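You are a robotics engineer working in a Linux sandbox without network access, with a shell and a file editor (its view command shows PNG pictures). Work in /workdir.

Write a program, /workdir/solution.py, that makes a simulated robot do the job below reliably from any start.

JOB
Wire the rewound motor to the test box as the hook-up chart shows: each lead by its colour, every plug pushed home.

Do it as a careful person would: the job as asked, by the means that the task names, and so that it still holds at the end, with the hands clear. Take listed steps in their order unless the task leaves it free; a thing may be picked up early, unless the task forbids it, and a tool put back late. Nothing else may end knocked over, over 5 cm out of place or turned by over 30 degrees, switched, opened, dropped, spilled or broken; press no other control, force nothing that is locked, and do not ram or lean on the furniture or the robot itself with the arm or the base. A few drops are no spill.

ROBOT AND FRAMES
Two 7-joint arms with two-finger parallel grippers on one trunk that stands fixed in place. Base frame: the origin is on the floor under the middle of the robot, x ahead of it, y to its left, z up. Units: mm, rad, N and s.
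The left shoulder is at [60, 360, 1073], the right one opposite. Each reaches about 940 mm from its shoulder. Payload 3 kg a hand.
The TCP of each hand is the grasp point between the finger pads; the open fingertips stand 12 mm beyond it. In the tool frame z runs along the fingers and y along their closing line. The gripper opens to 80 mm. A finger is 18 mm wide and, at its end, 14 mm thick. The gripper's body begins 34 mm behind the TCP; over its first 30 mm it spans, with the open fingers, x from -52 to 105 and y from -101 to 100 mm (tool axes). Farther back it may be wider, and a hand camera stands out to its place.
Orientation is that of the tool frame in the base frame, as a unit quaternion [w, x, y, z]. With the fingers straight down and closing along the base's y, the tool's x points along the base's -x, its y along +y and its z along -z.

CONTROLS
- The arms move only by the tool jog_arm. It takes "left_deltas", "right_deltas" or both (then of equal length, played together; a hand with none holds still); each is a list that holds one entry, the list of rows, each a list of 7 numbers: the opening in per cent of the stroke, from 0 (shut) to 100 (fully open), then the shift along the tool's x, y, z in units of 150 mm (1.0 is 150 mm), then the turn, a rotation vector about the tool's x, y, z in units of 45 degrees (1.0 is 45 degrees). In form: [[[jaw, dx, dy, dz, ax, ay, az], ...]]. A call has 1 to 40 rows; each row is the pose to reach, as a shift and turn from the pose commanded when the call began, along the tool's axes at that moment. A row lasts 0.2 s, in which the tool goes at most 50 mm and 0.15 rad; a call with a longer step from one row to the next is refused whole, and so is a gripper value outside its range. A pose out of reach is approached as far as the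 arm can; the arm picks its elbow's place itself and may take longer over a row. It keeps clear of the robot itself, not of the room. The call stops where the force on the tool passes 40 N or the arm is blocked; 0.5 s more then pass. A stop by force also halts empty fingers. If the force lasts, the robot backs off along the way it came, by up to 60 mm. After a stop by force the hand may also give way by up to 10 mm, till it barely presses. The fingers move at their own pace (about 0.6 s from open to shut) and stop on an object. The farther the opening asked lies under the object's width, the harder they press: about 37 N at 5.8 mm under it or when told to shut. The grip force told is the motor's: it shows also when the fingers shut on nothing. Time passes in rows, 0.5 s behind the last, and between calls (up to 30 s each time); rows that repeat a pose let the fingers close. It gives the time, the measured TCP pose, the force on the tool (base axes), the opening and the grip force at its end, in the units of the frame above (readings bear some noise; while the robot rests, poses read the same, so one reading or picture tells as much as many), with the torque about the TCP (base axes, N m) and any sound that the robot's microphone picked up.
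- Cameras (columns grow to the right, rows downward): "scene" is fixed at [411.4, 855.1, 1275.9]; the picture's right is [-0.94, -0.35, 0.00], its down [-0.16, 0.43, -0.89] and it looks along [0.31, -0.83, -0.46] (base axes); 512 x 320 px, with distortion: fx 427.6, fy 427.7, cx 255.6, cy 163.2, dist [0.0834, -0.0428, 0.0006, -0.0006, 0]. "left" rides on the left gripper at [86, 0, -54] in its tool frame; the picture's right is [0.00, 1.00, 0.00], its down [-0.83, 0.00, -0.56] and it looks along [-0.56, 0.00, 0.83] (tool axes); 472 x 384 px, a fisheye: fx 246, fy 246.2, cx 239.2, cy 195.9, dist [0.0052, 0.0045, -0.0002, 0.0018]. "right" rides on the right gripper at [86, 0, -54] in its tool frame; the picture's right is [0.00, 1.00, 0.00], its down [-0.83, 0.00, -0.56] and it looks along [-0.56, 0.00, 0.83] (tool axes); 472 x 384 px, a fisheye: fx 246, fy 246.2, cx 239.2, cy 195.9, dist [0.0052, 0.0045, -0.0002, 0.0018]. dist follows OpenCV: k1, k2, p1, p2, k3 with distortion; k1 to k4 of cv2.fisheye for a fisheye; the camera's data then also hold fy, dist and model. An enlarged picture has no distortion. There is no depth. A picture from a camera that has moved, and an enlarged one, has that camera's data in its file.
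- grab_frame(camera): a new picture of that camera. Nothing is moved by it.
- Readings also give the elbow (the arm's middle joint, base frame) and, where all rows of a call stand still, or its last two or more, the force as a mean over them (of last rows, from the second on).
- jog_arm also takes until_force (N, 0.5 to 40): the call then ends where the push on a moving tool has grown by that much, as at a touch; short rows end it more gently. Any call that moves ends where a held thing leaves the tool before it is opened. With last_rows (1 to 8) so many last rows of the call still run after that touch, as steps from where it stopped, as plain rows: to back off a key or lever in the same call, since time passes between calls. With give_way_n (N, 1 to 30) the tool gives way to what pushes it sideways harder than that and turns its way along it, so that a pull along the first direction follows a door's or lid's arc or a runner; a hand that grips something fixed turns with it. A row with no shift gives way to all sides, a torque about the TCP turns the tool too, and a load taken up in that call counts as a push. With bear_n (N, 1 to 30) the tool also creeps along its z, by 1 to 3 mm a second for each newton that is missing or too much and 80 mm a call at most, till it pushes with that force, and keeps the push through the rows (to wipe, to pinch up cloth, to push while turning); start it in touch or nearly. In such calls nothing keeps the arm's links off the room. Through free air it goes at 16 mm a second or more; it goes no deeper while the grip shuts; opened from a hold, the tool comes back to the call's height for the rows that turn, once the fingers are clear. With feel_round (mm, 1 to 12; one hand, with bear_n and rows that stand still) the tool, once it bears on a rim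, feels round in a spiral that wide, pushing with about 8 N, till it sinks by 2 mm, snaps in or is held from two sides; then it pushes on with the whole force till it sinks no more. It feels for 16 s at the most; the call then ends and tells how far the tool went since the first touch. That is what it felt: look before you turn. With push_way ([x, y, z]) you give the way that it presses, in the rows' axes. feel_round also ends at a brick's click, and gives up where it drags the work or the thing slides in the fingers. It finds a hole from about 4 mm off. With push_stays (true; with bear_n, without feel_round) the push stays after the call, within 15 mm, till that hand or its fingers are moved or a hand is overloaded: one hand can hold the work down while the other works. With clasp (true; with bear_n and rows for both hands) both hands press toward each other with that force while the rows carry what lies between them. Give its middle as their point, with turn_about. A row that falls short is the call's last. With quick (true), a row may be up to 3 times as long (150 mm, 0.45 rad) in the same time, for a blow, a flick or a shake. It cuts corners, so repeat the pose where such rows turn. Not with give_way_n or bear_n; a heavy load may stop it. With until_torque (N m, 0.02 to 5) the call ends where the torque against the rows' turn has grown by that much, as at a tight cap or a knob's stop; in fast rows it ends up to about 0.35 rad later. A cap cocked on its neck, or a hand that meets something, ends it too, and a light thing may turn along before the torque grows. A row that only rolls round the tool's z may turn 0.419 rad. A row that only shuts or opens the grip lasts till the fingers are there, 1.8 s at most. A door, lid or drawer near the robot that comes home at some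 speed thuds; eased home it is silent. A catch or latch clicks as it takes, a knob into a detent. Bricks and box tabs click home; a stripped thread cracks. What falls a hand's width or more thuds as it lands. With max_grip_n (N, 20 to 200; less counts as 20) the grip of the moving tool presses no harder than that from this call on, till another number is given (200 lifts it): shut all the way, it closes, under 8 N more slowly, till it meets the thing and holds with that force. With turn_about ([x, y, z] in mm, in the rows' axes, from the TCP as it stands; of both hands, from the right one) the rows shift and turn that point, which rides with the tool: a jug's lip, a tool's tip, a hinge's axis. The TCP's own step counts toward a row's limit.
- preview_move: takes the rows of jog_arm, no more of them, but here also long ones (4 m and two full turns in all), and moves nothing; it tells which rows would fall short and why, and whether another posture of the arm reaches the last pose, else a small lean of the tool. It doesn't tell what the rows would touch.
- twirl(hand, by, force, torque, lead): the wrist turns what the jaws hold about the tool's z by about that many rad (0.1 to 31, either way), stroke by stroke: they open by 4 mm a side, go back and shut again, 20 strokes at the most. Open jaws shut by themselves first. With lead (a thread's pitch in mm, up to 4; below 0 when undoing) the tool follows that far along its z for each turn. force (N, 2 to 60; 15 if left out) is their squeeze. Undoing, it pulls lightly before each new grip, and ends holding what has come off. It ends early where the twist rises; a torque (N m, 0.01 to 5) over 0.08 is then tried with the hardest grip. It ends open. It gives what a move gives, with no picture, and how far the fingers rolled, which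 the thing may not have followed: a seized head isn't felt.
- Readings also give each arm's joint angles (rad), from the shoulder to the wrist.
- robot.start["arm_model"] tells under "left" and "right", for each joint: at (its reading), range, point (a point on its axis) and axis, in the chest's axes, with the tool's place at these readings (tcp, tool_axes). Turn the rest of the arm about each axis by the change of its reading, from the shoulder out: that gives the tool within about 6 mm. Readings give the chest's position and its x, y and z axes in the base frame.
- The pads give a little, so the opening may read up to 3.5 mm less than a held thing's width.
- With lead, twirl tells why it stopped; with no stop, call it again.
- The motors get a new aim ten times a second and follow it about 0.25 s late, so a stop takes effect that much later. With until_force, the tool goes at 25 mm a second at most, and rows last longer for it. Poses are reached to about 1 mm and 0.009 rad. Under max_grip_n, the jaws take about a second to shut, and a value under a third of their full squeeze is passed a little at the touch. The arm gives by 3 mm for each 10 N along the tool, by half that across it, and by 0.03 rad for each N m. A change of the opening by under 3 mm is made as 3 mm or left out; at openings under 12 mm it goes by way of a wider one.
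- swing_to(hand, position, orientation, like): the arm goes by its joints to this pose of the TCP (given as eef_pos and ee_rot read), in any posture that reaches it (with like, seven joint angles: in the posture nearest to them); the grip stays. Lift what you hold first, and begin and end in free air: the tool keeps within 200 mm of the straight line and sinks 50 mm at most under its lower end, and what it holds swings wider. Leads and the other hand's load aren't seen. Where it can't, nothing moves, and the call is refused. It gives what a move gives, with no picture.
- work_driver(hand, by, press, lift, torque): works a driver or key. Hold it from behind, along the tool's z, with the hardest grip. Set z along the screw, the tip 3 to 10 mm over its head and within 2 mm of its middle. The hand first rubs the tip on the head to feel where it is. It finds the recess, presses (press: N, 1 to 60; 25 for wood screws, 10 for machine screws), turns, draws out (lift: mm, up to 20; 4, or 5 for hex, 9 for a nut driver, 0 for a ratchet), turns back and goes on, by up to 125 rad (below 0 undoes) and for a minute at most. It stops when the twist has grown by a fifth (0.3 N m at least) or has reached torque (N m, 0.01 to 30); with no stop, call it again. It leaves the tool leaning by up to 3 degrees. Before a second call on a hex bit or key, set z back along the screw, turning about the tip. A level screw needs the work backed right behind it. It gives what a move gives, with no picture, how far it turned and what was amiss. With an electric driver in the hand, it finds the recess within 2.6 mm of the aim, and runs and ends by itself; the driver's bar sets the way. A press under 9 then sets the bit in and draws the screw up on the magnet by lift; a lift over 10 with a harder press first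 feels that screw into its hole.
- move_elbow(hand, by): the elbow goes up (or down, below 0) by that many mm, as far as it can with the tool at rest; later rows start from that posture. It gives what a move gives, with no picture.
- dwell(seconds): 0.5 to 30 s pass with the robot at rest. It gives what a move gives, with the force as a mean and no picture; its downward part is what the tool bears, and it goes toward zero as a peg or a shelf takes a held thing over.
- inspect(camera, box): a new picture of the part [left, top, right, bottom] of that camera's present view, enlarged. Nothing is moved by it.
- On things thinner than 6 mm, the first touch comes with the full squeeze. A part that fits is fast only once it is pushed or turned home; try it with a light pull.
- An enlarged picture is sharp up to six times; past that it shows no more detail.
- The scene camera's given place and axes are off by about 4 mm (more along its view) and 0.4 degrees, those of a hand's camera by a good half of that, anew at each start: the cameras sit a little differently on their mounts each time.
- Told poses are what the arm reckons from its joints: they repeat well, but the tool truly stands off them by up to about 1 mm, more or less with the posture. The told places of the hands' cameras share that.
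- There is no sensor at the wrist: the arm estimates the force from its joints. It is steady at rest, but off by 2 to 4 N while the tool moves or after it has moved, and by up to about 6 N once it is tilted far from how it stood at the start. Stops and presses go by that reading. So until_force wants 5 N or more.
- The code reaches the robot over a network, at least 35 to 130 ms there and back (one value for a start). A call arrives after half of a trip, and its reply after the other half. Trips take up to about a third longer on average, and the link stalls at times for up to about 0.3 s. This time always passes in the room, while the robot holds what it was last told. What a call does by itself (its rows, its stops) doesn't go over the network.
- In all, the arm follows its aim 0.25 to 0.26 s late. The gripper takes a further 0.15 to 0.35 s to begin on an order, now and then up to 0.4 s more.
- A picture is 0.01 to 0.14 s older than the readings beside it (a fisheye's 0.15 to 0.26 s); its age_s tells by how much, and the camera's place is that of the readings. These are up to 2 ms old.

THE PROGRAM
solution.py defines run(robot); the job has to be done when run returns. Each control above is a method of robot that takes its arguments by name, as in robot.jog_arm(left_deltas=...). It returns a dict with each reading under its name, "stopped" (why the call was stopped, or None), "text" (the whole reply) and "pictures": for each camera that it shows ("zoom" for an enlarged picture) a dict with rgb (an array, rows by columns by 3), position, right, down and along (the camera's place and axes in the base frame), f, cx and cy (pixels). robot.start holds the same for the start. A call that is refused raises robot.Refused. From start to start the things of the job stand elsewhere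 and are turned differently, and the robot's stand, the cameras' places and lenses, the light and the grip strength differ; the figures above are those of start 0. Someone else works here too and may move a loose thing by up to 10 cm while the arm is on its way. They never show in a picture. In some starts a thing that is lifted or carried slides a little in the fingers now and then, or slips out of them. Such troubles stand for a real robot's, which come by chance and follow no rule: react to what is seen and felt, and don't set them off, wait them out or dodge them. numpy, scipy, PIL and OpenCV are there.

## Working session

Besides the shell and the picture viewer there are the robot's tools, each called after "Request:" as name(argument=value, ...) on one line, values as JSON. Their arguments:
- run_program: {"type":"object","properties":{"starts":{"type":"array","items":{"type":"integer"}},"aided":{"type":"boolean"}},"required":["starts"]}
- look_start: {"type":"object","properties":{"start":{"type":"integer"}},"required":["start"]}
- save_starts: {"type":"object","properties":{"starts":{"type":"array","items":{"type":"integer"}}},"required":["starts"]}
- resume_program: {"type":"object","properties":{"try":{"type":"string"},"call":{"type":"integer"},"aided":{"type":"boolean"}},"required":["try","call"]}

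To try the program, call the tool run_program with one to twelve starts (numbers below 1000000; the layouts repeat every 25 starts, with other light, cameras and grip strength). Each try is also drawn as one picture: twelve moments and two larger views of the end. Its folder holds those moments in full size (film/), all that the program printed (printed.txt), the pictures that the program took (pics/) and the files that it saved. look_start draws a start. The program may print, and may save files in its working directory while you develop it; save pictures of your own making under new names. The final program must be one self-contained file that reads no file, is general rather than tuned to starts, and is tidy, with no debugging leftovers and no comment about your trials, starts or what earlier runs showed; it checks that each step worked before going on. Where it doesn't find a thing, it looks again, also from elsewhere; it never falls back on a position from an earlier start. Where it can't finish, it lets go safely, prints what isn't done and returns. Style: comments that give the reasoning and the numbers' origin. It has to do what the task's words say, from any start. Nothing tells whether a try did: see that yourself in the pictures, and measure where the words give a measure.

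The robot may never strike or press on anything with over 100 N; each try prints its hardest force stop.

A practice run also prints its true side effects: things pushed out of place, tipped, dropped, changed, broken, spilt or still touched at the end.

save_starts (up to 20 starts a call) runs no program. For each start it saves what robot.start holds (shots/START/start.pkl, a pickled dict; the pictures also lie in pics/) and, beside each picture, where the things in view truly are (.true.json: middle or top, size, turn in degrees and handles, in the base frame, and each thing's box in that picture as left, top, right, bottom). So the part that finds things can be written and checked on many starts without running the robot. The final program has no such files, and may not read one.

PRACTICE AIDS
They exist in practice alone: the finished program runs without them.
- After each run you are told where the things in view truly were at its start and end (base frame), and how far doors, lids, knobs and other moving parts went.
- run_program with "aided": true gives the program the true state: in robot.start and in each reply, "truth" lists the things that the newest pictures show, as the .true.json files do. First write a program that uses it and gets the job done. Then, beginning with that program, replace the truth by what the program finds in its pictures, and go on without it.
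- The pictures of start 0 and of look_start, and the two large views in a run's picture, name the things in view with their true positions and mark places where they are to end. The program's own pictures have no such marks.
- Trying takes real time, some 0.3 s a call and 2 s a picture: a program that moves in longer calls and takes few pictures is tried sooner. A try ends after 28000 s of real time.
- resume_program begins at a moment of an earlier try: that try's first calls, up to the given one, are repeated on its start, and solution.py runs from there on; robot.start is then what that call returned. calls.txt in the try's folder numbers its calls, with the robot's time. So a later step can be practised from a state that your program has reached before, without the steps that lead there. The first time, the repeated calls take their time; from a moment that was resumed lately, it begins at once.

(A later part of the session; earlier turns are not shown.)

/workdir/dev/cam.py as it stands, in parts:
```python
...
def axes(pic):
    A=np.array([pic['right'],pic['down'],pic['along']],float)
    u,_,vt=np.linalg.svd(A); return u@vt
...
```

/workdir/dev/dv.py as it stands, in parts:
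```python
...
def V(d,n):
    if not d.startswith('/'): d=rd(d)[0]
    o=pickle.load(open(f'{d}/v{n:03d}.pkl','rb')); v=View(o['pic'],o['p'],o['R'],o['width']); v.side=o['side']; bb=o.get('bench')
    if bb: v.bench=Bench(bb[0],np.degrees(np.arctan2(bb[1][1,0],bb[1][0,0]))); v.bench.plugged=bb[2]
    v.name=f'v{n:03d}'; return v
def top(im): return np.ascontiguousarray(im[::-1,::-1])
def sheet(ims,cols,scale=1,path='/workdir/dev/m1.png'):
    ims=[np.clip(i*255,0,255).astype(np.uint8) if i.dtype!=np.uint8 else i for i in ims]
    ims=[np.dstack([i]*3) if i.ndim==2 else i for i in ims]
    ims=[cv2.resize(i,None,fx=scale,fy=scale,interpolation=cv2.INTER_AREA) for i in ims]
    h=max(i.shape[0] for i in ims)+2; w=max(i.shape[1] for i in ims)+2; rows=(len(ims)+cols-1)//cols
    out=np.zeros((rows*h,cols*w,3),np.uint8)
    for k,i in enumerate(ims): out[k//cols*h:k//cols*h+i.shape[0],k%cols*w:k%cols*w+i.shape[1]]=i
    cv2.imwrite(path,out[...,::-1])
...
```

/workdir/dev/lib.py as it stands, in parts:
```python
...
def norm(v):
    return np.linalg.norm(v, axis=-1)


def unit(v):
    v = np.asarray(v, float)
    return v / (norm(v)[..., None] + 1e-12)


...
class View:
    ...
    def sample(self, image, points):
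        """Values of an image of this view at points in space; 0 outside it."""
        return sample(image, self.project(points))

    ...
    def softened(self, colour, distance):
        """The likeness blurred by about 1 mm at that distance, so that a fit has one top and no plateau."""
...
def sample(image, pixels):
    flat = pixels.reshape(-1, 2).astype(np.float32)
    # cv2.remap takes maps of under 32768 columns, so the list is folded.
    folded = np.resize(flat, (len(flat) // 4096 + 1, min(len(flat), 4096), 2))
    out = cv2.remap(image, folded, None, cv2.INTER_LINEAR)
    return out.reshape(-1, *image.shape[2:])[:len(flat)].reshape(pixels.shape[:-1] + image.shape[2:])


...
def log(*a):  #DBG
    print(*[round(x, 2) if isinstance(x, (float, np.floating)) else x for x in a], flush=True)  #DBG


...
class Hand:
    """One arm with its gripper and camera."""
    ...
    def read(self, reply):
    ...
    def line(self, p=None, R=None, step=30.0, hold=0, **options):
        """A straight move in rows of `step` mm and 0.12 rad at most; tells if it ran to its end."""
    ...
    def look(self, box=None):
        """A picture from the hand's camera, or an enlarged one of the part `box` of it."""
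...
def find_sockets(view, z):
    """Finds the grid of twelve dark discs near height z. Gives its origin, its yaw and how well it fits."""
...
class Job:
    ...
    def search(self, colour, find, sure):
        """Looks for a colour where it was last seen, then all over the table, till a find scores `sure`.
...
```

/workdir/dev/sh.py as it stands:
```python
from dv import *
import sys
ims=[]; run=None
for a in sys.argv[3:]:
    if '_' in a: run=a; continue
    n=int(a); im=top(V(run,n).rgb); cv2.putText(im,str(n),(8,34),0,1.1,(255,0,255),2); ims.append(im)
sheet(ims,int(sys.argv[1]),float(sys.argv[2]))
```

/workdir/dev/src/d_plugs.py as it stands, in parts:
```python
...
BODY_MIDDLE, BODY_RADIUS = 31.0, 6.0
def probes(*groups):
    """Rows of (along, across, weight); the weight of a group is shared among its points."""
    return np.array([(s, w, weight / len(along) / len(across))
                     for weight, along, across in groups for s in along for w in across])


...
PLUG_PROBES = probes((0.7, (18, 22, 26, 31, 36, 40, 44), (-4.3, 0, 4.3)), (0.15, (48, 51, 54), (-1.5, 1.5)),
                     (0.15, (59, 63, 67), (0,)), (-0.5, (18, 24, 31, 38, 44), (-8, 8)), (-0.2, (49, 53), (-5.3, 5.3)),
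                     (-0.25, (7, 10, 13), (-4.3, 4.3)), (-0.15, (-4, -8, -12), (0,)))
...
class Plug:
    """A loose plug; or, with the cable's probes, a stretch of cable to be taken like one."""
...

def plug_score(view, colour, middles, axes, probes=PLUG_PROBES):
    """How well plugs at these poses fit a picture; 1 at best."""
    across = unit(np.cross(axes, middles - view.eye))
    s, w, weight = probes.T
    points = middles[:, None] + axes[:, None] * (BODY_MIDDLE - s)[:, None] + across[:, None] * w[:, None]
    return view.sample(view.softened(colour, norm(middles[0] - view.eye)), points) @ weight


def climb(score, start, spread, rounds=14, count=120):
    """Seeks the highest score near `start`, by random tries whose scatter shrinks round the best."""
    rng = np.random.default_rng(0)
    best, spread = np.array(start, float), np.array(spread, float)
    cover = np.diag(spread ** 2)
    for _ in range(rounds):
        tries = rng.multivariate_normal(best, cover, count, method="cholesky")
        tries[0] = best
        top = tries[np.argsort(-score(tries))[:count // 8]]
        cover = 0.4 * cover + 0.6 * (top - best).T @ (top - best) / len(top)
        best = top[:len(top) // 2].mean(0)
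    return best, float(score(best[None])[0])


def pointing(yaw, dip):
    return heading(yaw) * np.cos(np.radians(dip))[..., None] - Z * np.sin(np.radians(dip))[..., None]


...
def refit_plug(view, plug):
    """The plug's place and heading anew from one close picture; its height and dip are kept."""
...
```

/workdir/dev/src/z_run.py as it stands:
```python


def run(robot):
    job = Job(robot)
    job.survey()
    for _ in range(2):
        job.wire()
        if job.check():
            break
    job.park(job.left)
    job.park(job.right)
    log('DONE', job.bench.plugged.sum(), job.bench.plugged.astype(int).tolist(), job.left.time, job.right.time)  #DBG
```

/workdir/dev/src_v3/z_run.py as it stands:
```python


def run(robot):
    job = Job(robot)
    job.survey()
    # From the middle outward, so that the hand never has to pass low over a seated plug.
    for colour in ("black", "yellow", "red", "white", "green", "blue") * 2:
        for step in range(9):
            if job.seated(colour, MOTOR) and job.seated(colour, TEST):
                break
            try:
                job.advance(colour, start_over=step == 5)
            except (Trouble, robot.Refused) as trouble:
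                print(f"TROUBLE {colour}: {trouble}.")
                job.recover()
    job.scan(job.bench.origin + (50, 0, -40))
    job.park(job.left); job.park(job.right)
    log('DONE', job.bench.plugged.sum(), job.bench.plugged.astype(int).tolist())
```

```bash
cd /workdir/dev; f=$(ls -d /workdir/runs/030_start26*/); awk '/picture 3[4-9] /{p=1} /picture 7[0-2] /{p=0} p' $f/printed.txt | cut -c1-220
```

```text
   picture 34 right t 275.9
   close <yellow [ 687.2 -389.8  724.8] yaw -136 dip -0 s 0.87>
   stopped right [ 690.4 -388.9  738.2] stopped in row 4 (right hand): the force on the tool changed by as much as was asked; the commanded pose now lies on the row's line, as far along as the tool got [-1.2  1.7  2.1]
   stopped right [ 689.8 -388.5  738. ] stopped in row 3 (right hand): the force on the tool changed by as much as was asked; the commanded pose now lies on the row's line, as far along as the tool got [0. 2. 3.]
   gripped 11.4 z 2.97 [ 0.03  0.92 -0.01  1.52 -0.33  1.05 -0.51]
   prior [23.68  0.   25.49] [ 0.91 -0.    0.42]
   stopped right [ 686.6 -356.7  747.3] stopped in row 5 (right hand): the force on the tool changed by as much as was asked; the commanded pose now lies on the row's line, as far along as the tool got [-1.5  1.   1.3]
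===== yellow 0 False
   picture 35 right t 303.4
   picture 36 right t 305.0
search yellow [ 684.35 -358.63  724.8 ] [<yellow [ 678.2 -352.2  724.8] yaw -150 dip -0 s 0.86>]
   ready right (<yellow [ 678.2 -352.2  724.8] yaw -150 dip -0 s 0.86>, <grip -90 skew -30 open 38>)
===== yellow 0 True
   picture 37 right t 308.1
   picture 38 right t 309.9
search yellow [ 678.22 -352.16  724.8 ] [<yellow [ 677.  -352.7  732.7] yaw -150 dip 1 s 0.86>]
   pick right <yellow [ 677.  -352.7  732.7] yaw -150 dip 1 s 0.86> <grip -90 skew -30 open 38>
   picture 39 right t 319.8
   close <yellow [ 677.9 -355.7  732.7] yaw -144 dip 1 s 0.94>
   picture 40 right t 321.0
   close <yellow [ 677.4 -355.2  732.7] yaw -142 dip 1 s 0.92>
   stopped right [ 682.7 -349.7  743.3] stopped in row 4 (right hand): the force on the tool changed by as much as was asked; the commanded pose now lies on the row's line, as far along as the tool got [-1.3  1.   1.5]
   stopped right [ 682.9 -349.7  743.3] stopped in row 4 (right hand): the force on the tool changed by as much as was asked; the commanded pose now lies on the row's line, as far along as the tool got [-1.7  1.1  1.9]
With the yellow lead, something lies under the fingers beside the yellow plug; looking again.
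===== yellow 0 True
   picture 41 right t 341.6
   picture 42 right t 343.3
search yellow [ 677.01 -352.65  732.65] [<yellow [ 677.1 -350.4  724.8] yaw -149 dip -0 s 0.87>]
   pick right <yellow [ 677.1 -350.4  724.8] yaw -149 dip -0 s 0.87> <grip -90 skew -30 open 38>
   picture 43 right t 353.3
   close <yellow [ 671.6 -354.8  724.8] yaw -144 dip -0 s 0.94>
   picture 44 right t 354.5
   close <yellow [ 668.1 -354.7  724.8] yaw -141 dip -0 s 0.92>
   picture 45 right t 355.6
   close <yellow [ 668.9 -355.8  724.8] yaw -143 dip -0 s 0.92>
   stopped right [ 674.8 -350.7  732.6] stopped in row 4 (right hand): the force on the tool changed by as much as was asked; the commanded pose now lies on the row's line, as far along as the tool got [-0.8  1.5 -0.3]
   gripped 11.2 z 0.4 [-0.06  0.77  0.07  1.9  -0.09  0.47 -3.2 ]
   prior [-38.67   0.     7.9 ] [-1.  0.  0.]
   picture 46 right t 372.8
   picture 47 right t 374.4
   picture 48 right t 376.2
   held [-1.88 -0.48  0.15 -2.94 -0.76  0.  ] q 2.8 tip [-36.74   0.95   9.59]
   picture 49 right t 378.9
   socket [2.8 1.3 3.7] clear 0.72
With the yellow lead, the pin did not meet the box; looking again.
===== yellow 0 True
   picture 50 right t 418.2
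   picture 51 right t 419.8
search yellow [ 677.09 -350.36  724.8 ] [<yellow [ 682.  -351.8  731.9] yaw 177 dip 8 s 0.82>]
   pick right <yellow [ 682.  -351.8  731.9] yaw 177 dip 8 s 0.82> <grip -90 skew 0 open 26>
   picture 52 right t 429.6
   close <yellow [ 680.4 -354.1  731.9] yaw 178 dip 8 s 0.93>
   picture 53 right t 430.8
   close <yellow [ 680.9 -354.1  731.9] yaw 178 dip 8 s 0.93>
   gripped 11.0 z -2.06 [-0.02  0.77  0.02  1.95 -0.07  0.29 -3.04]
   prior [-37.37   0.     1.17] [-1. -0.  0.]
   picture 54 right t 447.6
   picture 55 right t 449.3
   picture 56 right t 451.2
   held [ 6.22 -0.32 -5.07  1.15 -0.5  -0.  ] q 2.99 tip [-43.56   0.62   5.53]
   picture 57 right t 453.9
   socket [3.24 1.4  3.73] clear 0.61
With the yellow lead, the pin did not meet the box; looking again.
===== yellow 0 True
   picture 58 right t 492.9
   picture 59 right t 494.3
search yellow [ 681.97 -351.78  731.95] [<yellow [ 688.3 -350.6  731.4] yaw 160 dip 1 s 0.85>]
   pick right <yellow [ 688.3 -350.6  731.4] yaw 160 dip 1 s 0.85> <grip -90 skew 0 open 26>
   picture 60 right t 503.6
   close <yellow [ 687.3 -352.   731.4] yaw 159 dip 1 s 0.96>
   picture 61 right t 504.8
   close <yellow [ 686.9 -352.7  731.4] yaw 160 dip 1 s 0.90>
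   gripped 11.3 z -1.95 [-0.01  0.8   0.02  1.84 -0.04  0.49 -2.75]
   prior [-38.91   0.     1.09] [-1.  0.  0.]
   picture 62 right t 520.7
   picture 63 right t 521.5
   picture 64 right t 523.4
   held [ 4.59 -0.66 -3.22 -7.85 -0.16 -0.  ] q 2.24 tip [-43.16   0.72   9.2 ]
   picture 65 right t 526.2
   socket [2.62 1.46 3.92] clear 0.8
With the yellow lead, the pin did not meet the box; looking again.
===== yellow 0 True
   picture 66 right t 561.7
   picture 67 right t 563.1
search yellow [ 688.34 -350.64  731.39] [<yellow [ 696.1 -346.2  724.8] yaw 144 dip -0 s 0.84>]
   pick right <yellow [ 696.1 -346.2  724.8] yaw 144 dip -0 s 0.84> <grip -90 skew 0 open 26>
   picture 68 right t 571.2
   close <yellow [ 690.  -345.2  724.8] yaw 142 dip -0 s 0.93>
   picture 69 right t 572.5
   close <yellow [ 686.4 -342.5  724.8] yaw 144 dip -0 s 0.83>
```

```bash
cd /workdir/dev; python3 sh.py 6 0.3 030_start26 36 40 43 45 48 49 50 53 56 57 61 64 65 69 70 73 74 75; python3 -c "
import cv2; print(cv2.imread('m1.png').shape)"
```

```text
(432, 864, 3)
```

View /workdir/dev/m1.png

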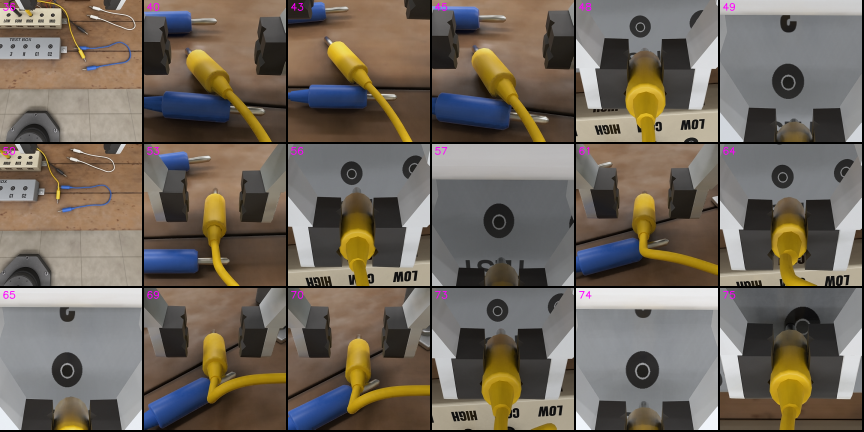

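```bash
cd /workdir/dev; f=$(ls -d /workdir/runs/030_start26*/); awk '/picture 6[8-9] /{p=1} /picture 7[7-9] /{p=0} p' $f/printed.txt | cut -c1-180; cat > t15.py <<'E'
from dv import *
ims=[]
for n,tip,ax in ((48,[-36.74,0.95,9.59],None),(56,[-43.56,0.62,5.53],None),(64,[-43.16,0.72,9.2],None)):
    v=V('030_start26',n); im=top(cv2.resize(v.rgb,None,fx=1,fy=1)); ims.append(im)
for n in (73,75): ims.append(top(V('030_start26',n).rgb))
sheet(ims,3,0.7)
E
python3 t15.py
```

```text
   picture 68 right t 571.2
   close <yellow [ 690.  -345.2  724.8] yaw 142 dip -0 s 0.93>
   picture 69 right t 572.5
   close <yellow [ 686.4 -342.5  724.8] yaw 144 dip -0 s 0.83>
   picture 70 right t 573.6
   close <yellow [ 687.4 -343.1  724.8] yaw 144 dip -0 s 0.85>
   gripped 11.3 z 0.0 [-0.02  0.81  0.04  1.82 -0.05  0.52 -2.45]
   prior [-39.39  -0.     7.43] [-1.  0. -0.]
   picture 71 right t 589.1
   picture 72 right t 590.7
   picture 73 right t 592.7
   held [-8.87 -0.39  6.21 -5.98 -0.22  0.  ] q 2.76 tip [-30.33   0.54   4.98]
   picture 74 right t 595.5
   socket [2.93 1.45 3.36] clear 0.78
   stopped right [ 693.1 -134.8  791.1] stopped in row 13 (right hand): the force on the tool changed by as much as was asked; the commanded pose now lies on the row's line, as far
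   picture 75 right t 599.6
   held [ 0.01 -0.07 -0.02 -0.1   0.01  0.  ] q 3.07 tip [-30.33   0.61   5.06]
   hole touch [-0.55  0.02 -1.73] tip moved [-0.08  0.07 -0.01] tilt [-0. -0. -1.] reach 32.3
   poke 0 0 [-0.41  0.05 -4.41] [-0.2 -1.3  4.6]
   steepen 12
   press 14 0 [-3.75  0.22 -9.47] [-6.8 -1.4 15.4] 11.4
   press 18 0 [-3.75  0.22 -9.57] [-5.9 -1.2 17.4] 11.4
   press 20 1 [ -3.15  -0.05 -12.07] [-7.1 -1.1 16.3] 11.6
    heard: snap
   press 22 2 [ -2.26   0.08 -16.28] [-5.5 -2.1 17.6] 11.6
   DATA right 0 sized [ -2.81   0.09 -18.01] touch [ -2.26   0.08 -16.28]
===== black 0 True
   picture 76 right t 637.6
```

View /workdir/dev/m1.png

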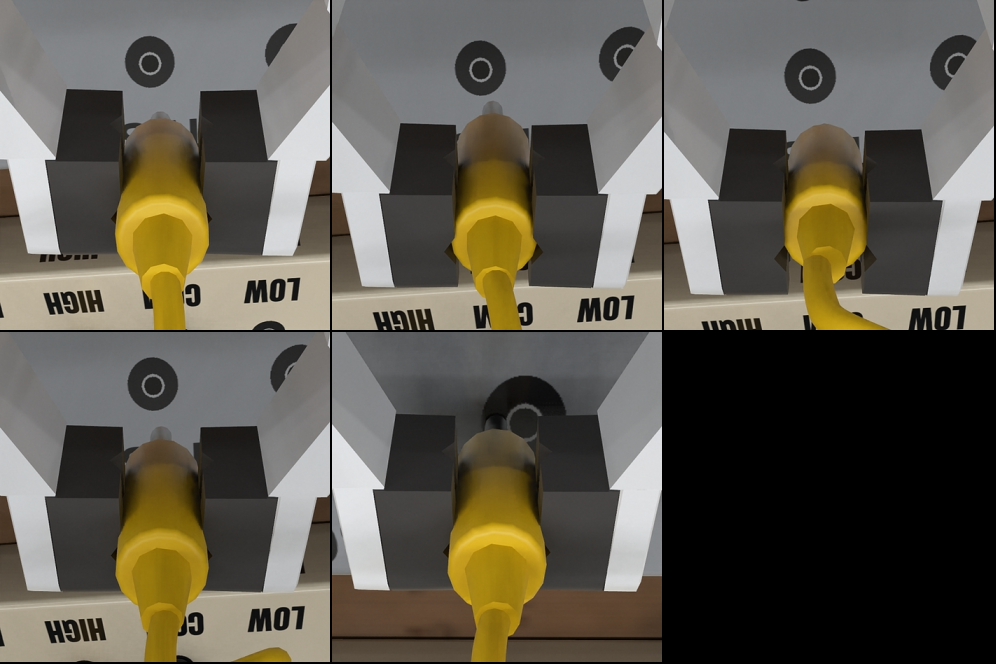

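```bash
cd /workdir/dev; f=$(ls -d /workdir/runs/030_start26*/); ls $f | grep -v pkl; grep -n "" $f/calls.txt | awk -F'[ ]+' '1' | sed -n '1,3p'; grep -E " (37[6-9]|38[0-9]|45[1-9]|46[0-2]|52[4-9]|53[0-3])\.[0-9]" $f/calls.txt | cut -c1-260 | head -40
```

```text
calls.txt
film
film.png
pics
printed.txt
solution.py
1:1 1.4 s jog_arm
2:2 3.5 s jog_arm
3:3 3.5 s grab_frame
228 376.2 s jog_arm
229 376.3 s inspect
230 377.5 s jog_arm
231 378.9 s jog_arm
232 379.0 s inspect
233 379.9 s jog_arm
234 383.8 s jog_arm
235 388.0 s jog_arm
276 451.2 s jog_arm
277 451.3 s inspect
278 452.5 s jog_arm
279 453.9 s jog_arm
280 453.9 s inspect
281 454.8 s jog_arm
282 458.8 s jog_arm
283 462.9 s jog_arm
324 524.8 s jog_arm
325 526.2 s jog_arm
326 526.2 s inspect
327 527.1 s jog_arm
328 531.1 s jog_arm
```

```bash
cd /workdir/dev; ls -d /workdir/runs/030*; cat build.py; cat > e9.py <<'E'


def run(robot):
    h = Hand(robot, "right"); h.jaw = 0
    log(h.p, h.force, h.width)
    for k in range(9):
        h.line(h.aim - 2.5 * Z, step=1, hold=2, pressing=True)
        log(h.aim[2], h.p, h.force, h.width)
        if k % 3 == 2: h.look((150, 120, 330, 300))
E
python3 build.py e9.py
```

```text
/workdir/runs/030_start26
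/workdir/runs/030_start27
/workdir/runs/030_start29
/workdir/runs/030_start33
import sys, glob, re
final = '--final' in sys.argv
parts = [a for a in sys.argv[1:] if not a.startswith('--')]
files = sorted(glob.glob('/workdir/dev/src/[a-y]_*.py')) + ['/workdir/dev/' + (parts[0] if parts else 'src/z_run.py')]
text = ''.join(open(f).read() for f in files)
open('/workdir/dev/lib.py', 'w').write(text)
if final:
    text = ''.join(l for l in text.splitlines(True) if not l.rstrip().endswith('#DBG'))
    text = re.sub(r'\n{4,}', '\n\n\n', text)
open('/workdir/solution.py', 'w').write(text)
compile(text, 'solution.py', 'exec')
print(len(text.splitlines()), 'lines')
1465 lines
```

Request:
resume_program(try="030_start26", call=281)

```text
start 26: the program ran to its end; ended at 469 s after 12 calls; force stops 0; side effects: test yellow lead b is still touched; picture: runs/031_start26/film.png
truly, at the start (base frame, mm): red test lead middle [592.0, 137.0, 722.0]; red plug middle [612.0, 34.0, 726.0], turned -164.0 degrees; red plug middle [653.0, 51.0, 726.0], turned -170.0 degrees; blue test lead middle [664.0, -481.0, 723.0]; blue plug middle [631.0, -381.0, 726.0], turned 176.0 degrees; blue plug middle [675.0, -376.0, 726.0], turned 118.0 degrees; yellow test lead middle [758.0, 171.0, 722.0]; yellow plug middle [713.0, 76.0, 726.0], turned -9.0 degrees; yellow plug middle [756.0, 66.0, 726.0], turned 159.0 degrees; black test lead middle [749.0, -466.0, 723.0]; black plug middle [737.0, -362.0, 726.0], turned 164.0 degrees; black plug middle [780.0, -366.0, 726.0], turned 4.0 degrees; green test lead middle [869.0, 185.0, 722.0]; green plug middle [813.0, 96.0, 726.0], turned -14.0 degrees; green plug middle [854.0, 81.0, 726.0], turned 154.0 degrees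; white test lead middle [814.0, -512.0, 723.0]
truly, at the end (base frame, mm): red test lead middle [592.0, 137.0, 722.0]; red plug middle [612.0, 34.0, 726.0], turned -164.0 degrees; red plug middle [653.0, 51.0, 726.0], turned 168.0 degrees; blue test lead middle [679.0, -480.0, 723.0]; blue plug middle [631.0, -381.0, 726.0], turned -178.0 degrees; blue plug middle [708.0, -375.0, 726.0], turned 175.0 degrees; yellow test lead middle [762.0, -191.0, 808.0]; yellow plug middle [812.0, -170.0, 772.0], turned -171.0 degrees; yellow plug middle [692.0, -135.0, 788.0], turned -93.0 degrees; black test lead middle [845.0, -227.0, 768.0]; black plug middle [812.0, -130.0, 772.0], turned 18.0 degrees; black plug middle [768.0, -359.0, 726.0], turned -37.0 degrees; green test lead middle [869.0, 185.0, 722.0]; green plug middle [813.0, 96.0, 726.0], turned -14.0 degrees; green plug middle [854.0, 81.0, 726.0], turned 154.0 degrees; white test lead middle [814.0, -512.0, 723.0]
[ 687.5 -135.   814.1] [-1.5 -0.1 -0.6] 11.0
811.6 [ 687.5 -135.1  811.7] [-1.3 -0.1 -0.2] 11.0
809.1 [ 687.5 -135.   808.8] [-1.2 -0.1 -0.7] 11.0
806.6 [ 687.7 -135.3  806.7] [-1.3  0.6 -0.6] 11.0
   picture 1 right t 459.5
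804.1 [ 687.7 -135.3  804. ] [-1.9  0.4  0.2] 11.0
801.6 [ 687.8 -135.2  801.7] [-1.7  0.5 -0.4] 11.0
799.1 [ 688.2 -135.1  798.7] [-1.7  0.4 -1.3] 11.0
   picture 2 right t 464.3
796.6 [ 688.4 -135.   797.6] [-2.3  0.1  1.8] 11.0
794.1 [ 688.3 -134.9  797.6] [-5.3 -1.   9. ] 11.0
791.6 [ 688.3 -134.9  797.6] [-7.1 -1.8 13.6] 11.0
   picture 3 right t 469.1
```

```bash
cd /workdir/dev; python3 build.py >/dev/null; cat > t15.py <<'E'
import glob,re
for d in sorted(glob.glob('/workdir/runs/028*')+glob.glob('/workdir/runs/030*')):
    print(d[-11:])
    L=[re.sub(r' +',' ',l.strip()).replace('[ ','[').replace(' ]',']') for l in open(d+'/printed.txt')]
    rec=None
    for l in L:
        if l.startswith('pick'): rec=dict(pick=re.sub(r'\.\d+','',l[5:]),close=[],held=[])
        elif rec is None: continue
        elif l.startswith('close'): rec['close'].append(re.search(r'\[(.*?)\]',l).group(1).split())
        elif l.startswith('gripped'): rec['z']=l.split()[3]
        elif l.startswith('prior'): rec['prior']=re.search(r'\[(.*?)\]',l).group(1).split()
        elif l.startswith('held'): rec['held'].append(re.search(r'tip \[(.*?)\]',l).group(1).split())
        elif l.startswith('socket'): rec['sock']=re.search(r'\[(.*?)\]',l).group(1).split()[2]
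        elif l.startswith('hole touch') and 'grip -90' in rec['pick']:
            c=rec['close']; mv=((float(c[-1][0])-float(c[0][0]))**2+(float(c[-1][1])-float(c[0][1]))**2)**.5
            p=rec['pick']; print('  ',p.split()[0][0],re.search(r'<(\w+)',p).group(1)[:3],'z',re.search(r'(\d+)\]',p).group(1),'skew',re.search(r'skew (\S+)',p).group(1),'mv %.1f'%mv,'gz',rec['z'],'prior',rec['prior'][0],rec['prior'][2],'held',[(h[0],h[2]) for h in rec['held']],'sock',rec['sock'],'reach',l.split()[-1])
E
python3 t15.py
```

```text
028_start50
   l yel z 733 skew 0 mv 1.2 gz -1.95 prior -38.61 0.85 held [('-41.92', '5.99'), ('-42.17', '6.31')] sock 3.38 reach 45.4
   r bla z 724 skew 0 mv 0.7 gz 0.2 prior -38.54 7.77 held [('-37.61', '8.85'), ('-37.85', '8.99')] sock 1.14 reach 36.7
   r blu z 724 skew 0 mv 1.7 gz 0.2 prior -37.72 7.67 held [('-39.05', '9.06'), ('-38.98', '9.25')] sock 2.09 reach 37.7
   l gre z 724 skew 0 mv 0.5 gz 0.6 prior -38.91 8.1 held [('-36.92', '6.43'), ('-37.27', '6.62')] sock 3.4 reach 37.5
   r whi z 724 skew 0 mv 0.3 gz 0.3 prior -39.02 7.76 held [('-37.72', '8.65'), ('-38.64', '8.81')] sock 0.92 reach 38.0
   l red z 724 skew 0 mv 0.6 gz 0.5 prior -39.28 7.86 held [('-37.54', '5.58'), ('-37.63', '6.06')] sock 3.99 reach 38.2
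028_start53Traceback (most recent call last):
  File "/workdir/dev/t15.py", line 16, in <module>
    p=rec['pick']; print('  ',p.split()[0][0],re.search(r'<(\w+)',p).group(1)[:3],'z',re.search(r'(\d+)\]',p).group(1),'skew',re.search(r'skew (\S+)',p).group(1),'mv %.1f'%mv,'gz',rec['z'],'prior',rec['prior'][0],rec['prior'][2],'held',[(h[0],h[2]) for h in rec['held']],'sock',rec['sock'],'reach',l.split()[-1])
                                                                                                                                                                                                     ~~~^^^^^^^^^
KeyError: 'prior'
```

```bash
cd /workdir/dev; sed -i "s/and 'grip -90' in rec\['pick'\]:/and 'grip -90' in rec['pick'] and 'prior' in rec:/" t15.py; python3 t15.py
```

```text
028_start50
   l yel z 733 skew 0 mv 1.2 gz -1.95 prior -38.61 0.85 held [('-41.92', '5.99'), ('-42.17', '6.31')] sock 3.38 reach 45.4
   r bla z 724 skew 0 mv 0.7 gz 0.2 prior -38.54 7.77 held [('-37.61', '8.85'), ('-37.85', '8.99')] sock 1.14 reach 36.7
   r blu z 724 skew 0 mv 1.7 gz 0.2 prior -37.72 7.67 held [('-39.05', '9.06'), ('-38.98', '9.25')] sock 2.09 reach 37.7
   l gre z 724 skew 0 mv 0.5 gz 0.6 prior -38.91 8.1 held [('-36.92', '6.43'), ('-37.27', '6.62')] sock 3.4 reach 37.5
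   r whi z 724 skew 0 mv 0.3 gz 0.3 prior -39.02 7.76 held [('-37.72', '8.65'), ('-38.64', '8.81')] sock 0.92 reach 38.0
   l red z 724 skew 0 mv 0.6 gz 0.5 prior -39.28 7.86 held [('-37.54', '5.58'), ('-37.63', '6.06')] sock 3.99 reach 38.2
028_start53
   l yel z 734 skew 30 mv 2.9 gz -1.68 prior -38.54 1.32 held [('-37.55', '5.7'), ('-42.57', '5.58')] sock 0.91 reach 51.0
   l yel z 734 skew 30 mv 2.9 gz -1.68 prior -38.54 1.32 held [('-37.55', '5.7'), ('-42.57', '5.58'), ('-44.42', '-0.1'), ('-43.74', '-1.16')] sock 1.12 reach 49.1
   l yel z 724 skew 0 mv 2.2 gz -0.4 prior -38.57 7.1 held [('-34.27', '5.16'), ('-34.67', '5.24')] sock 1.05 reach 34.4
   r bla z 724 skew 0 mv 0.7 gz 0.5 prior -39.11 7.86 held [('-37.95', '7.78'), ('-38.09', '7.82')] sock 3.84 reach 39.3
   r blu z 724 skew 0 mv 0.1 gz 0.1 prior -38.54 7.6 held [('-38.46', '8.74'), ('-37.29', '8.54')] sock 4.44 reach 39.0
   l gre z 724 skew 30 mv 4.1 gz 0.0 prior -38.75 7.5 held [('-37.03', '5.83'), ('-34.82', '4.54')] sock 0.89 reach 35.8
   r whi z 724 skew 0 mv 0.7 gz 0.3 prior -38.74 7.8 held [('-37.99', '7.52'), ('-37.77', '7.58')] sock 3.66 reach 39.4
   l red z 724 skew 30 mv 1.1 gz -0.3 prior -38.45 7.2 held [('-38.79', '5.82'), ('-38.86', '5.17')] sock 2.12 reach 38.6
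030_start26
   r yel z 724 skew 0 mv 3.3 gz 0.0 prior -39.39 7.43 held [('-30.33', '4.98'), ('-30.33', '5.06')] sock 3.36 reach 32.3
   r bla z 724 skew -15 mv 1.6 gz 0.1 prior -37.72 7.6 held [('-28.64', '3.85'), ('-28.33', '3.87')] sock 3.7 reach 31.7
   r blu z 724 skew 0 mv 1.4 gz 0.0 prior -38.78 7.57 held [('-39.27', '5.97'), ('-39.22', '5.33')] sock 4.53 reach 37.6
   l gre z 724 skew 0 mv 1.5 gz -0.2 prior -38.2 7.3 held [('-31.48', '3.9'), ('-30.62', '3.25')] sock 5.52 reach 37.6
   r whi z 724 skew -15 mv 3.0 gz -0.1 prior -39.04 7.4 held [('-29.87', '3.99'), ('-29.35', '3.66')] sock 3.46 reach 33.4
   l red z 724 skew 0 mv 2.7 gz -0.2 prior -38.66 7.33 held [('-31.46', '4.19'), ('-31.04', '4.09')] sock 7.08 reach 37.3
030_start27
   l yel z 724 skew 15 mv 0.8 gz 0.1 prior -39.07 7.6 held [('-39.29', '7.4'), ('-38.83', '7.26')] sock 5.07 reach 42.3
   r bla z 724 skew 0 mv 1.3 gz 1.0 prior -38.05 8.57 held [('-27.71', '1.02'), ('-27.87', '1.7')] sock 1.38 reach 28.6
   r blu z 724 skew -30 mv 1.5 gz 1.0 prior -37.92 8.5 held [('-25.', '1.56'), ('-24.88', '1.74')] sock 2.11 reach 26.7
   l gre z 724 skew 30 mv 0.6 gz 0.0 prior -37.79 7.5 held [('-39.06', '7.23'), ('-37.12', '6.2')] sock 5.13 reach 42.2
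   r whi z 732 skew -15 mv 1.2 gz -1.06 prior -39.13 1.94 held [('-38.98', '2.88'), ('-39.53', '2.98')] sock 1.34 reach 38.5
   l red z 724 skew 0 mv 1.0 gz 0.1 prior -38.46 7.6 held [('-35.8', '7.45'), ('-35.32', '7.76')] sock 6.26 reach 40.6
030_start29
   l yel z 732 skew 15 mv 1.9 gz -1.1 prior -37.94 1.9 held [('-39.41', '6.47'), ('-39.26', '6.31')] sock 1.26 reach 44.1
   r bla z 724 skew 0 mv 2.3 gz 0.0 prior -38.56 7.26 held [('-31.56', '4.99'), ('-29.91', '4.21')] sock 5.07 reach 36.3
   r blu z 724 skew -30 mv 0.2 gz 0.1 prior -38.55 7.6 held [('-38.74', '4.67'), ('-38.28', '4.59')] sock 6.07 reach 42.0
   l gre z 724 skew 15 mv 0.9 gz 0.0 prior -38.49 7.5 held [('-34.31', '5.07'), ('-33.67', '5.04')] sock 1.57 reach 35.4
   r whi z 724 skew 0 mv 2.2 gz -0.2 prior -38.02 7.47 held [('-32.17', '4.23'), ('-32.57', '4.75')] sock 5.48 reach 35.8
   l red z 724 skew 0 mv 0.1 gz 0.0 prior -38.86 7.3 held [('-34.79', '4.54'), ('-31.18', '3.15')] sock 2.04 reach 36.1
030_start33
   r yel z 724 skew 0 mv 0.1 gz 0.3 prior -37.74 7.83 held [('-32.81', '2.2'), ('-32.23', '2.13')] sock 0.44 reach 32.6
   r bla z 724 skew 0 mv 0.8 gz 0.2 prior -37.97 7.7 held [('-31.25', '3.17'), ('-31.2', '3.46')] sock 0.52 reach 29.5
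   r blu z 724 skew -30 mv 0.9 gz 0.3 prior -38.32 7.8 held [('-29.44', '3.52'), ('-29.1', '3.56')] sock 1.32 reach 27.4
   l gre z 724 skew 15 mv 0.9 gz -0.1 prior -39.04 7.4 held [('-38.62', '5.92'), ('-38.56', '5.85')] sock 1.43 reach 37.9
   r whi z 724 skew 0 mv 2.4 gz 0.3 prior -37.93 7.63 held [('-30.41', '3.33'), ('-30.46', '3.61')] sock -0.05 reach 28.7
   r red z 724 skew 0 mv 0.5 gz -0.2 prior -38.65 7.3 held [('-36.03', '3.17'), ('-36.15', '3.21')] sock 1.1 reach 34.3
```

```bash
cd /workdir/dev; f=$(ls -d /workdir/runs/030_start26*/); awk '/picture 7[6] /{p=1} /picture 8[5] /{p=0} p' $f/printed.txt | cut -c1-150;  awk '/picture 14[1] /{p=1} /picture 15[0] /{p=0} p' $f/printed.txt | cut -c1-150; python3 sh.py 4 0.55 030_start26 78 79 82 84 143 144 147 149
```

```text
   picture 76 right t 637.6
   picture 77 right t 639.2
search black [ 771.46 -355.05  724.8 ] [<black [ 770.9 -355.1  724.8] yaw -128 dip -0 s 0.87>]
   pick right <black [ 770.9 -355.1  724.8] yaw -128 dip -0 s 0.87> <grip -90 skew -15 open 31>
   picture 78 right t 650.0
   close <black [ 766.4 -360.7  724.8] yaw -129 dip -0 s 0.82>
   picture 79 right t 651.3
   close <black [ 764.9 -361.2  724.8] yaw -129 dip -0 s 0.74>
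   stopped right [ 768.7 -355.4  732.4] stopped in row 4 (right hand): the force on the tool changed by as much as was asked; the commanded pose now l
   gripped 11.2 z 0.1 [-0.5   1.15  0.67  1.4  -0.82  0.88 -3.37]
   prior [-37.72   0.     7.6 ] [-1.  0.  0.]
   picture 80 right t 669.0
   picture 81 right t 670.6
   picture 82 right t 672.6
   held [-9.08 -0.49  4.41 -1.06 -0.14  0.01] q 3.64 tip [-28.64   0.6    3.85]
   picture 83 right t 675.5
   socket [2.92 1.45 3.7 ] clear 0.56
   stopped right [ 691.3 -174.7  790.5] stopped in row 12 (right hand): the force on the tool changed by as much as was asked; the commanded pose now 
   picture 84 right t 679.4
   held [-0.31  0.07  0.02 -0.07  0.05  0.01] q 2.38 tip [-28.33   0.5    3.87]
   hole touch [-0.16  0.   -0.4 ] tip moved [-0.03 -0.1   0.31] tilt [-0. -0. -1.] reach 31.7
   poke 0 0 [-0.97 -0.26 -4.38] [-0.6  0.7  2.8]
   steepen 12
   press 14 0 [-2.41 -0.31 -9.87] [-5.  -0.  10.5] 11.4
   press 18 0 [ -2.44  -0.31 -11.74] [-2.5  0.9 18.8] 11.4
    heard: snap
   press 20 1 [ -1.61  -0.14 -14.47] [-4.5 -0.  12. ] 11.4
   DATA right 0 sized [ -1.77  -0.13 -14.86] touch [ -1.61  -0.14 -14.47]
===== red 1 False
   picture 141 right t 1196.2
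   picture 142 right t 1197.6
search blue [ 688.58 -407.21  724.8 ] [<blue [ 687.  -399.4  724.8] yaw -127 dip -0 s 0.95>]
   pick right <blue [ 687.  -399.4  724.8] yaw -127 dip -0 s 0.95> <grip -90 skew 0 open 26>
   picture 143 right t 1207.8
   close <blue [ 685.8 -404.8  724.8] yaw -126 dip -0 s 0.90>
   picture 144 right t 1209.1
   close <blue [ 685.4 -403.5  724.8] yaw -126 dip -0 s 0.85>
   gripped 11.4 z 0.0 [-0.87  1.14  0.89  1.75 -1.16  0.89 -3.51]
   prior [-38.78   0.     7.57] [-1. -0.  0.]
   picture 145 right t 1226.9
   picture 146 right t 1228.5
   picture 147 right t 1230.3
   held [ 0.49 -0.37  1.05  0.86 -0.23  0.06] q 3.38 tip [-39.27   0.51   5.97]
   picture 148 right t 1233.0
   socket [3.49 1.23 4.53] clear 0.54
   stopped right [687.2 -94.5 796.4] stopped in row 17 (right hand): the force on the tool changed by as much as was asked; the commanded pose now lie
   picture 149 right t 1238.0
   held [-0.04 -0.38  0.56  0.13 -0.12  0.05] q 2.82 tip [-39.22   0.97   5.33]
   hole touch [-2.51  0.04 -6.11] tip moved [0.64 0.46 0.04] tilt [ 0.  0. -1.] reach 37.6
   poke 0 0 [-0.35  0.18 -4.36] [ 0.7 -0.1  2.3]
   steepen 0
   press 14 0 [ -0.08   0.36 -11.6 ] [-0.2  0.6 11.7] 11.4
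   press 18 0 [ -0.19   0.32 -11.79] [ 1.9  0.6 19.2] 11.4
    heard: snap
   press 20 1 [ -0.98   0.26 -16.4 ] [-3.4  0.2 11.1] 11.4
   DATA right 0 sized [ -3.5    0.31 -22.52] touch [ -0.98   0.26 -16.4 ]
===== green 0 True
```

View /workdir/dev/m1.png

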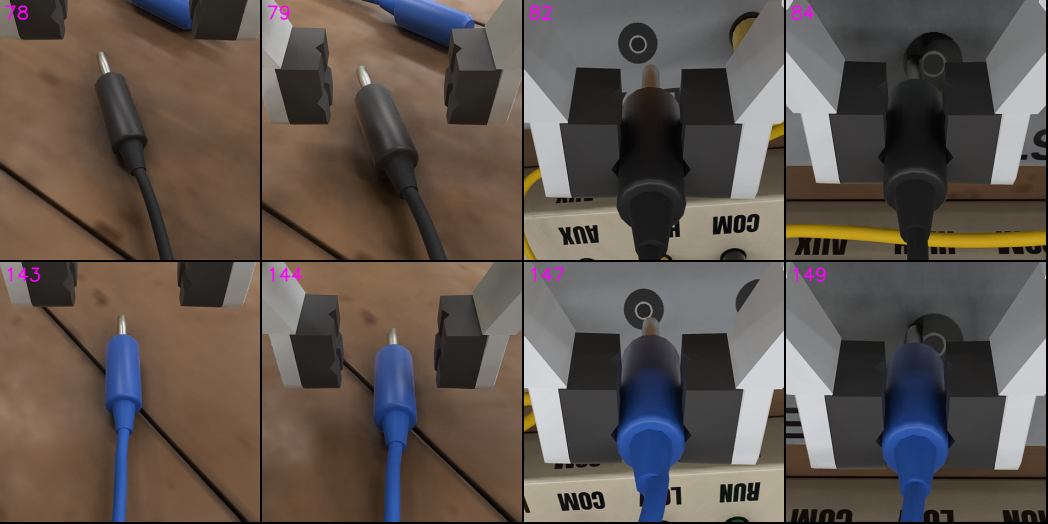

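```bash
cd /workdir/dev; cat > t15.py <<'E'
from dv import *
import re,io,contextlib
for d in sorted(glob.glob('/workdir/runs/028*')+glob.glob('/workdir/runs/030*')):
    L=[re.sub(r' +',' ',l.strip()).replace('[ ','[').replace(' ]',']') for l in open(d+'/printed.txt')]
    side=None; socks={'left':[],'right':[]}
    for l in L:
        if l.startswith('picture'): side=l.split()[2]
        if l.startswith('socket') and float(l.split()[-1])>0.5: socks[side].append([float(x) for x in re.search(r'\[(.*?)\]',l).group(1).split()])
    print(d[-11:], [l for l in L if l.startswith('touch')][0])
    for s in socks: print('   ',s,np.median(socks[s],0), np.std(socks[s],0))
    for n in (1,2):
        v=V(d,n)
        with contextlib.redirect_stdout(io.StringIO()) as o: r=find_sockets(v,760)
        print('   pic',n,v.side,r[0],round(r[1],2),round(r[2],2),o.getvalue().strip())
E
python3 t15.py
```

```text
028_start50 touch 758.9 seen [649.24 -50.11 757.4]
    left [3.96 0.96 3.38] [0.51 0.28 0.32]
    right [-0.29 -0.91  1.66] [0.39 0.77 0.41]
   pic 1 right [649.24 -50.11 757.4 ] -0.01 0.95 grid 0.96 0.95 0.99 0.13
   pic 2 left [647.49 -50.11 759.82] -0.21 0.96 grid 0.96 0.96 1.0 0.28
028_start53 touch 758.9 seen [643.54 3.19 759.02]
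    left [-3.55  4.58  2.09] [0.54 3.24 0.65]
    right [-1.88  1.95  0.1 ] [1.22 1.62 2.04]
   pic 1 right [643.54   3.19 759.02] -0.09 0.96 grid 0.96 0.96 1.0 0.43
   pic 2 left [647.94   2.82 759.02] 0.12 0.93 grid 0.95 0.93 1.0 0.26
030_start26 touch 758.8 seen [696.88 -149.42 761.53]
    left [4.38 0.82 3.17] [1.67 0.3  2.82]
    right [3.03 1.23 3.46] [0.31 0.51 0.47]
   pic 1 right [ 696.88 -149.42  761.53] -0.09 0.95 grid 0.95 0.95 1.0 0.35
   pic 2 left [ 693.5  -151.49  761.37] 0.14 0.96 grid 0.96 0.96 1.0 0.29
030_start27 touch 758.8 seen [648.64 -2.01 763.96]
    left [ 2.79 -1.9   2.19] [2.06 1.88 3.23]
    right [ 5.25 -3.07  3.84] [1.34 2.05 2.23]
   pic 1 right [648.64  -2.01 763.96] 0.27 0.95 grid 0.96 0.95 1.01 0.18
   pic 2 left [643.85   2.05 758.57] 0.05 0.92 grid 0.95 0.92 1.0 0.29
030_start29 touch 758.4 seen [692.97 0.24 759.77]
    left [-1.92 -1.39  2.36] [0.43 1.2  0.7 ]
    right [-0.67  1.36  2.95] [1.22 0.18 2.47]
   pic 1 right [692.97   0.24 759.77] 0.19 0.93 grid 0.95 0.93 1.0 0.31
   pic 2 left [697.73  -0.   760.5 ] 0.17 0.93 grid 0.95 0.93 1.0 0.21
030_start33 touch 758.9 seen [696.42 -101.32 761.09]
    left [ 1.21 -1.63  2.83] [0.41 0.18 0.71]
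    right [ 3.07 -2.21  1.32] [1.28 0.7  1.89]
   pic 1 right [ 696.42 -101.32  761.09] -0.0 0.94 grid 0.95 0.94 1.0 0.33
   pic 2 left [ 698.18 -100.44  759.03] -0.14 0.96 grid 0.97 0.96 1.0 0.22
```

```bash
cd /workdir/dev; cp -r src src_v4; python3 - <<'E'
p='src/d_plugs.py'; s=open(p).read()
old=s[s.index('def plug_score('):s.index('def climb(')]
new='''def plug_score(view, colour, middles, axes, probes=PLUG_PROBES):
    """How well plugs at these poses fit a picture; 1 at best."""
    across = np.cross(axes, unit(middles - view.eye))
    s, w, weight = probes.T
    # Seen aslant, the round body's outline reaches beyond its ends.
    slant = np.sqrt(np.maximum(1 / np.maximum(norm(across), 0.4) ** 2 - 1, 0))
    beyond = np.sqrt(np.maximum(BODY_RADIUS ** 2 - w ** 2, 0)) * (np.abs(w) > 4) * np.clip((s - BODY_MIDDLE) / 15, -1, 1)
    along = BODY_MIDDLE - s - slant[:, None] * beyond
    points = middles[:, None] + axes[:, None] * along[..., None] + unit(across)[:, None] * w[:, None]
    return view.sample(view.softened(colour, norm(middles[0] - view.eye)), points) @ weight


'''
open(p,'w').write(s.replace(old,new))
E
python3 build.py; cat > t15.py <<'E'
from dv import *
import re,io,contextlib
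def P(l):
    m=re.search(r'<(\w+) \[(.*?)\] yaw (\S+) dip (\S+) s ([\d.]+)',l)
    return Plug(m.group(1),np.array([float(x) for x in m.group(2).split()]),pointing(np.array(float(m.group(3))),np.array(float(m.group(4)))),float(m.group(5)))
E1=[];E2=[];E0=[]
for d in sorted(glob.glob('/workdir/runs/028*')+glob.glob('/workdir/runs/030*')):
    print(d[-11:])
    L=[re.sub(r' +',' ',l.strip()).replace('[ ','[').replace(' ]',']') for l in open(d+'/printed.txt')]
    rec=None
    for l in L:
        if l.startswith('picture'): n=int(l.split()[1])
        if l.startswith('pick'): rec=dict(pick=l,close=[])
        elif rec is None: continue
        elif l.startswith('close'): rec['close'].append((n,P(l)))
        elif l.startswith('prior'): rec['prior']=float(re.search(r'\[(.*?)\]',l).group(1).split()[0])
        elif l.startswith('hole touch') and 'grip -90' in rec['pick'] and 'prior' in rec:
            scan=P(rec['pick']); n1,old=rec['close'][-1]; reach=float(l.split()[-1])-1.0
            new=refit_plug(V(d,n1),rec['close'][-2][1]); first=refit_plug(V(d,rec['close'][0][0]),scan)
            err=-rec['prior']-reach   # + : old estimate too far toward the tip
            al=lambda p:(p.middle-old.middle)@old.axis+err
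            print('  ',rec['pick'].split()[1][0],scan.colour[:3],int(scan.middle[2]),'scan %.1f first %.1f old %.1f new %.1f  score %.2f->%.2f'%(al(scan),al(first),err,al(new),old.score,new.score))
            if scan.middle[2]<727: E0.append(al(scan));E1.append(err);E2.append((al(first),al(new)))
            rec=None
print(np.mean(E0),np.std(E0),np.mean(E1),np.std(E1),np.mean(E2,0),np.std(E2,0))
E
python3 t15.py
```

```text
1472 lines
028_start50
   l yel 733 scan 0.6 first -4.8 old -5.8 new -5.6  score 0.92->0.92
   r bla 724 scan -1.4 first -0.2 old 2.8 new 0.7  score 0.73->0.75
   r blu 724 scan -1.9 first 2.4 old 1.0 new 2.0  score 0.87->0.88
   l gre 724 scan -0.1 first 2.4 old 2.4 new 2.9  score 0.86->0.96
   r whi 724 scan -2.1 first 1.4 old 2.0 new 1.8  score 0.89->0.94
   l red 724 scan -0.7 first 1.4 old 2.1 new 2.7  score 0.84->0.96
028_start53
   l yel 734 scan -1.7 first -11.5 old -11.5 new -13.0  score 0.88->0.87
   l yel 724 scan -0.4 first 3.8 old 5.2 new 3.6  score 0.83->0.96
   r bla 724 scan -0.9 first -0.7 old 0.8 new -1.8  score 0.67->0.73
   r blu 724 scan -1.3 first -1.1 old 0.5 new -1.7  score 0.78->0.82
   l gre 724 scan -0.7 first 1.6 old 4.0 new 2.0  score 0.67->0.65
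   r whi 724 scan -1.1 first -0.4 old 0.3 new 0.4  score 0.88->0.95
   l red 724 scan -0.5 first -0.3 old 0.9 new 1.1  score 0.90->0.96
030_start26
   r yel 724 scan -0.8 first 4.5 old 8.1 new 9.3  score 0.85->0.83
   r bla 724 scan -1.5 first 4.1 old 7.0 new 6.9  score 0.74->0.77
   r blu 724 scan -2.1 first 3.0 old 2.2 new 3.4  score 0.85->0.91
   l gre 724 scan -0.2 first 0.4 old 1.6 new 0.3  score 0.83->0.96
   r whi 724 scan -2.8 first 3.9 old 6.6 new 5.3  score 0.85->0.94
   l red 724 scan 0.0 first -0.3 old 2.4 new 0.8  score 0.82->0.96
030_start27
   l yel 724 scan 3.2 first -2.9 old -2.2 new -2.0  score 0.88->0.96
   r bla 724 scan -1.3 first 9.0 old 10.4 new 10.5  score 0.65->0.77
   r blu 724 scan 6.6 first 11.0 old 12.2 new 14.4  score 0.81->0.91
   l gre 724 scan 1.0 first -3.7 old -3.4 new -3.5  score 0.91->0.94
   r whi 732 scan 0.6 first -0.1 old 1.6 new 0.4  score 0.90->0.91
   l red 724 scan 4.3 first -0.9 old -1.1 new -1.2  score 0.87->0.95
030_start29
   l yel 732 scan -0.8 first -3.7 old -5.2 new -5.7  score 0.93->0.93
   r bla 724 scan 1.4 first -1.0 old 3.3 new 0.6  score 0.74->0.79
   r blu 724 scan -3.7 first -2.9 old -2.5 new -2.4  score 0.89->0.94
   l gre 724 scan -0.6 first 2.8 old 4.1 new 4.7  score 0.85->0.96
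   r whi 724 scan 0.7 first 0.8 old 3.2 new 2.1  score 0.84->0.95
   l red 724 scan -0.7 first 4.0 old 3.8 new 4.6  score 0.83->0.96
030_start33
   r yel 724 scan 0.2 first 6.3 old 6.1 new 8.1  score 0.78->0.94
   r bla 724 scan -0.5 first 7.6 old 9.5 new 9.2  score 0.63->0.73
   r blu 724 scan 6.4 first 11.1 old 11.9 new 12.9  score 0.84->0.95
   l gre 724 scan -2.5 first 1.9 old 2.1 new 2.5  score 0.87->0.97
   r whi 724 scan 0.3 first 7.5 old 10.2 new 8.5  score 0.79->0.95
   r red 724 scan -2.0 first 5.8 old 5.4 new 7.0  score 0.80->0.95
-0.16001638939931598 2.2900747115682067 3.7254545454545456 3.980057933877947 [2.5  3.51] [3.75 4.44]
```

```bash
cd /workdir/dev; sed -e "s/'grip -90' in/'grip 44' in/" -e "s/elif l.startswith('prior'): .*/elif l.startswith('prior'): rec['prior']=-np.array([float(x) for x in re.search(r'\\\\[(.*?)\\\\]',l).group(1).split()])@LEANING.axis/" t15.py > t16.py; python3 t16.py | awk 'NF==1{printf "\n%s ",$0; next} /scan/{printf "| %s %s %s s%s n%s ",$1,$2,$3,$5,$11; next} {print}'
```

```text
028_start50 | r bla 724 s-1.1 n-0.2 | l yel 731 s-2.0 n-1.3 | l red 724 s-1.6 n-1.5 | r whi 724 s-0.2 n-0.3 | l gre 724 s-1.9 n-2.1 | r blu 724 s-0.8 n-0.2 
028_start53 | r bla 724 s3.4 n1.3 | l yel 724 s-2.0 n-0.8 | l red 724 s-2.6 n-1.0 | r whi 724 s1.9 n-0.4 | l gre 734 s-4.2 n-1.8 | r blu 724 s1.8 n0.8 
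030_start26 | r bla 724 s1.3 n-1.6 | r yel 731 s-2.3 n-2.4 | l red 724 s-0.7 n0.4 | r whi 724 s1.0 n-2.3 | l gre 724 s-1.0 n-2.1 | r blu 724 s0.6 n-2.3 
030_start27 | r bla 724 s-2.7 n-5.4 | l yel 724 s-4.0 n1.3 | l red 724 s1.0 n1.5 | r whi 724 s-1.8 n-5.6 | l gre 724 s-4.2 n1.5 | r blu 724 s-4.6 n-5.8 
030_start29 | r bla 724 s0.8 n0.1 | l yel 731 s-2.0 n-1.7 | l red 724 s-1.7 n-2.1 | r whi 724 s0.1 n-0.2 | l gre 724 s-0.8 n-2.6 | r blu 724 s-1.7 n-0.5 
030_start33 | r bla 724 s-0.7 n-4.4 | r yel 724 s-0.8 n-5.7 | l red 724 s-0.9 n-1.6 | r whi 724 s-5.8 n-7.3 | l gre 724 s1.0 n-1.7 | r blu 724 s-1.5 n-3.8 -0.9452999152867607 1.9801509885459656 -1.6501745400013395 2.3388742213089784 [-1.67 -1.7 ] [2.25 2.31]
```

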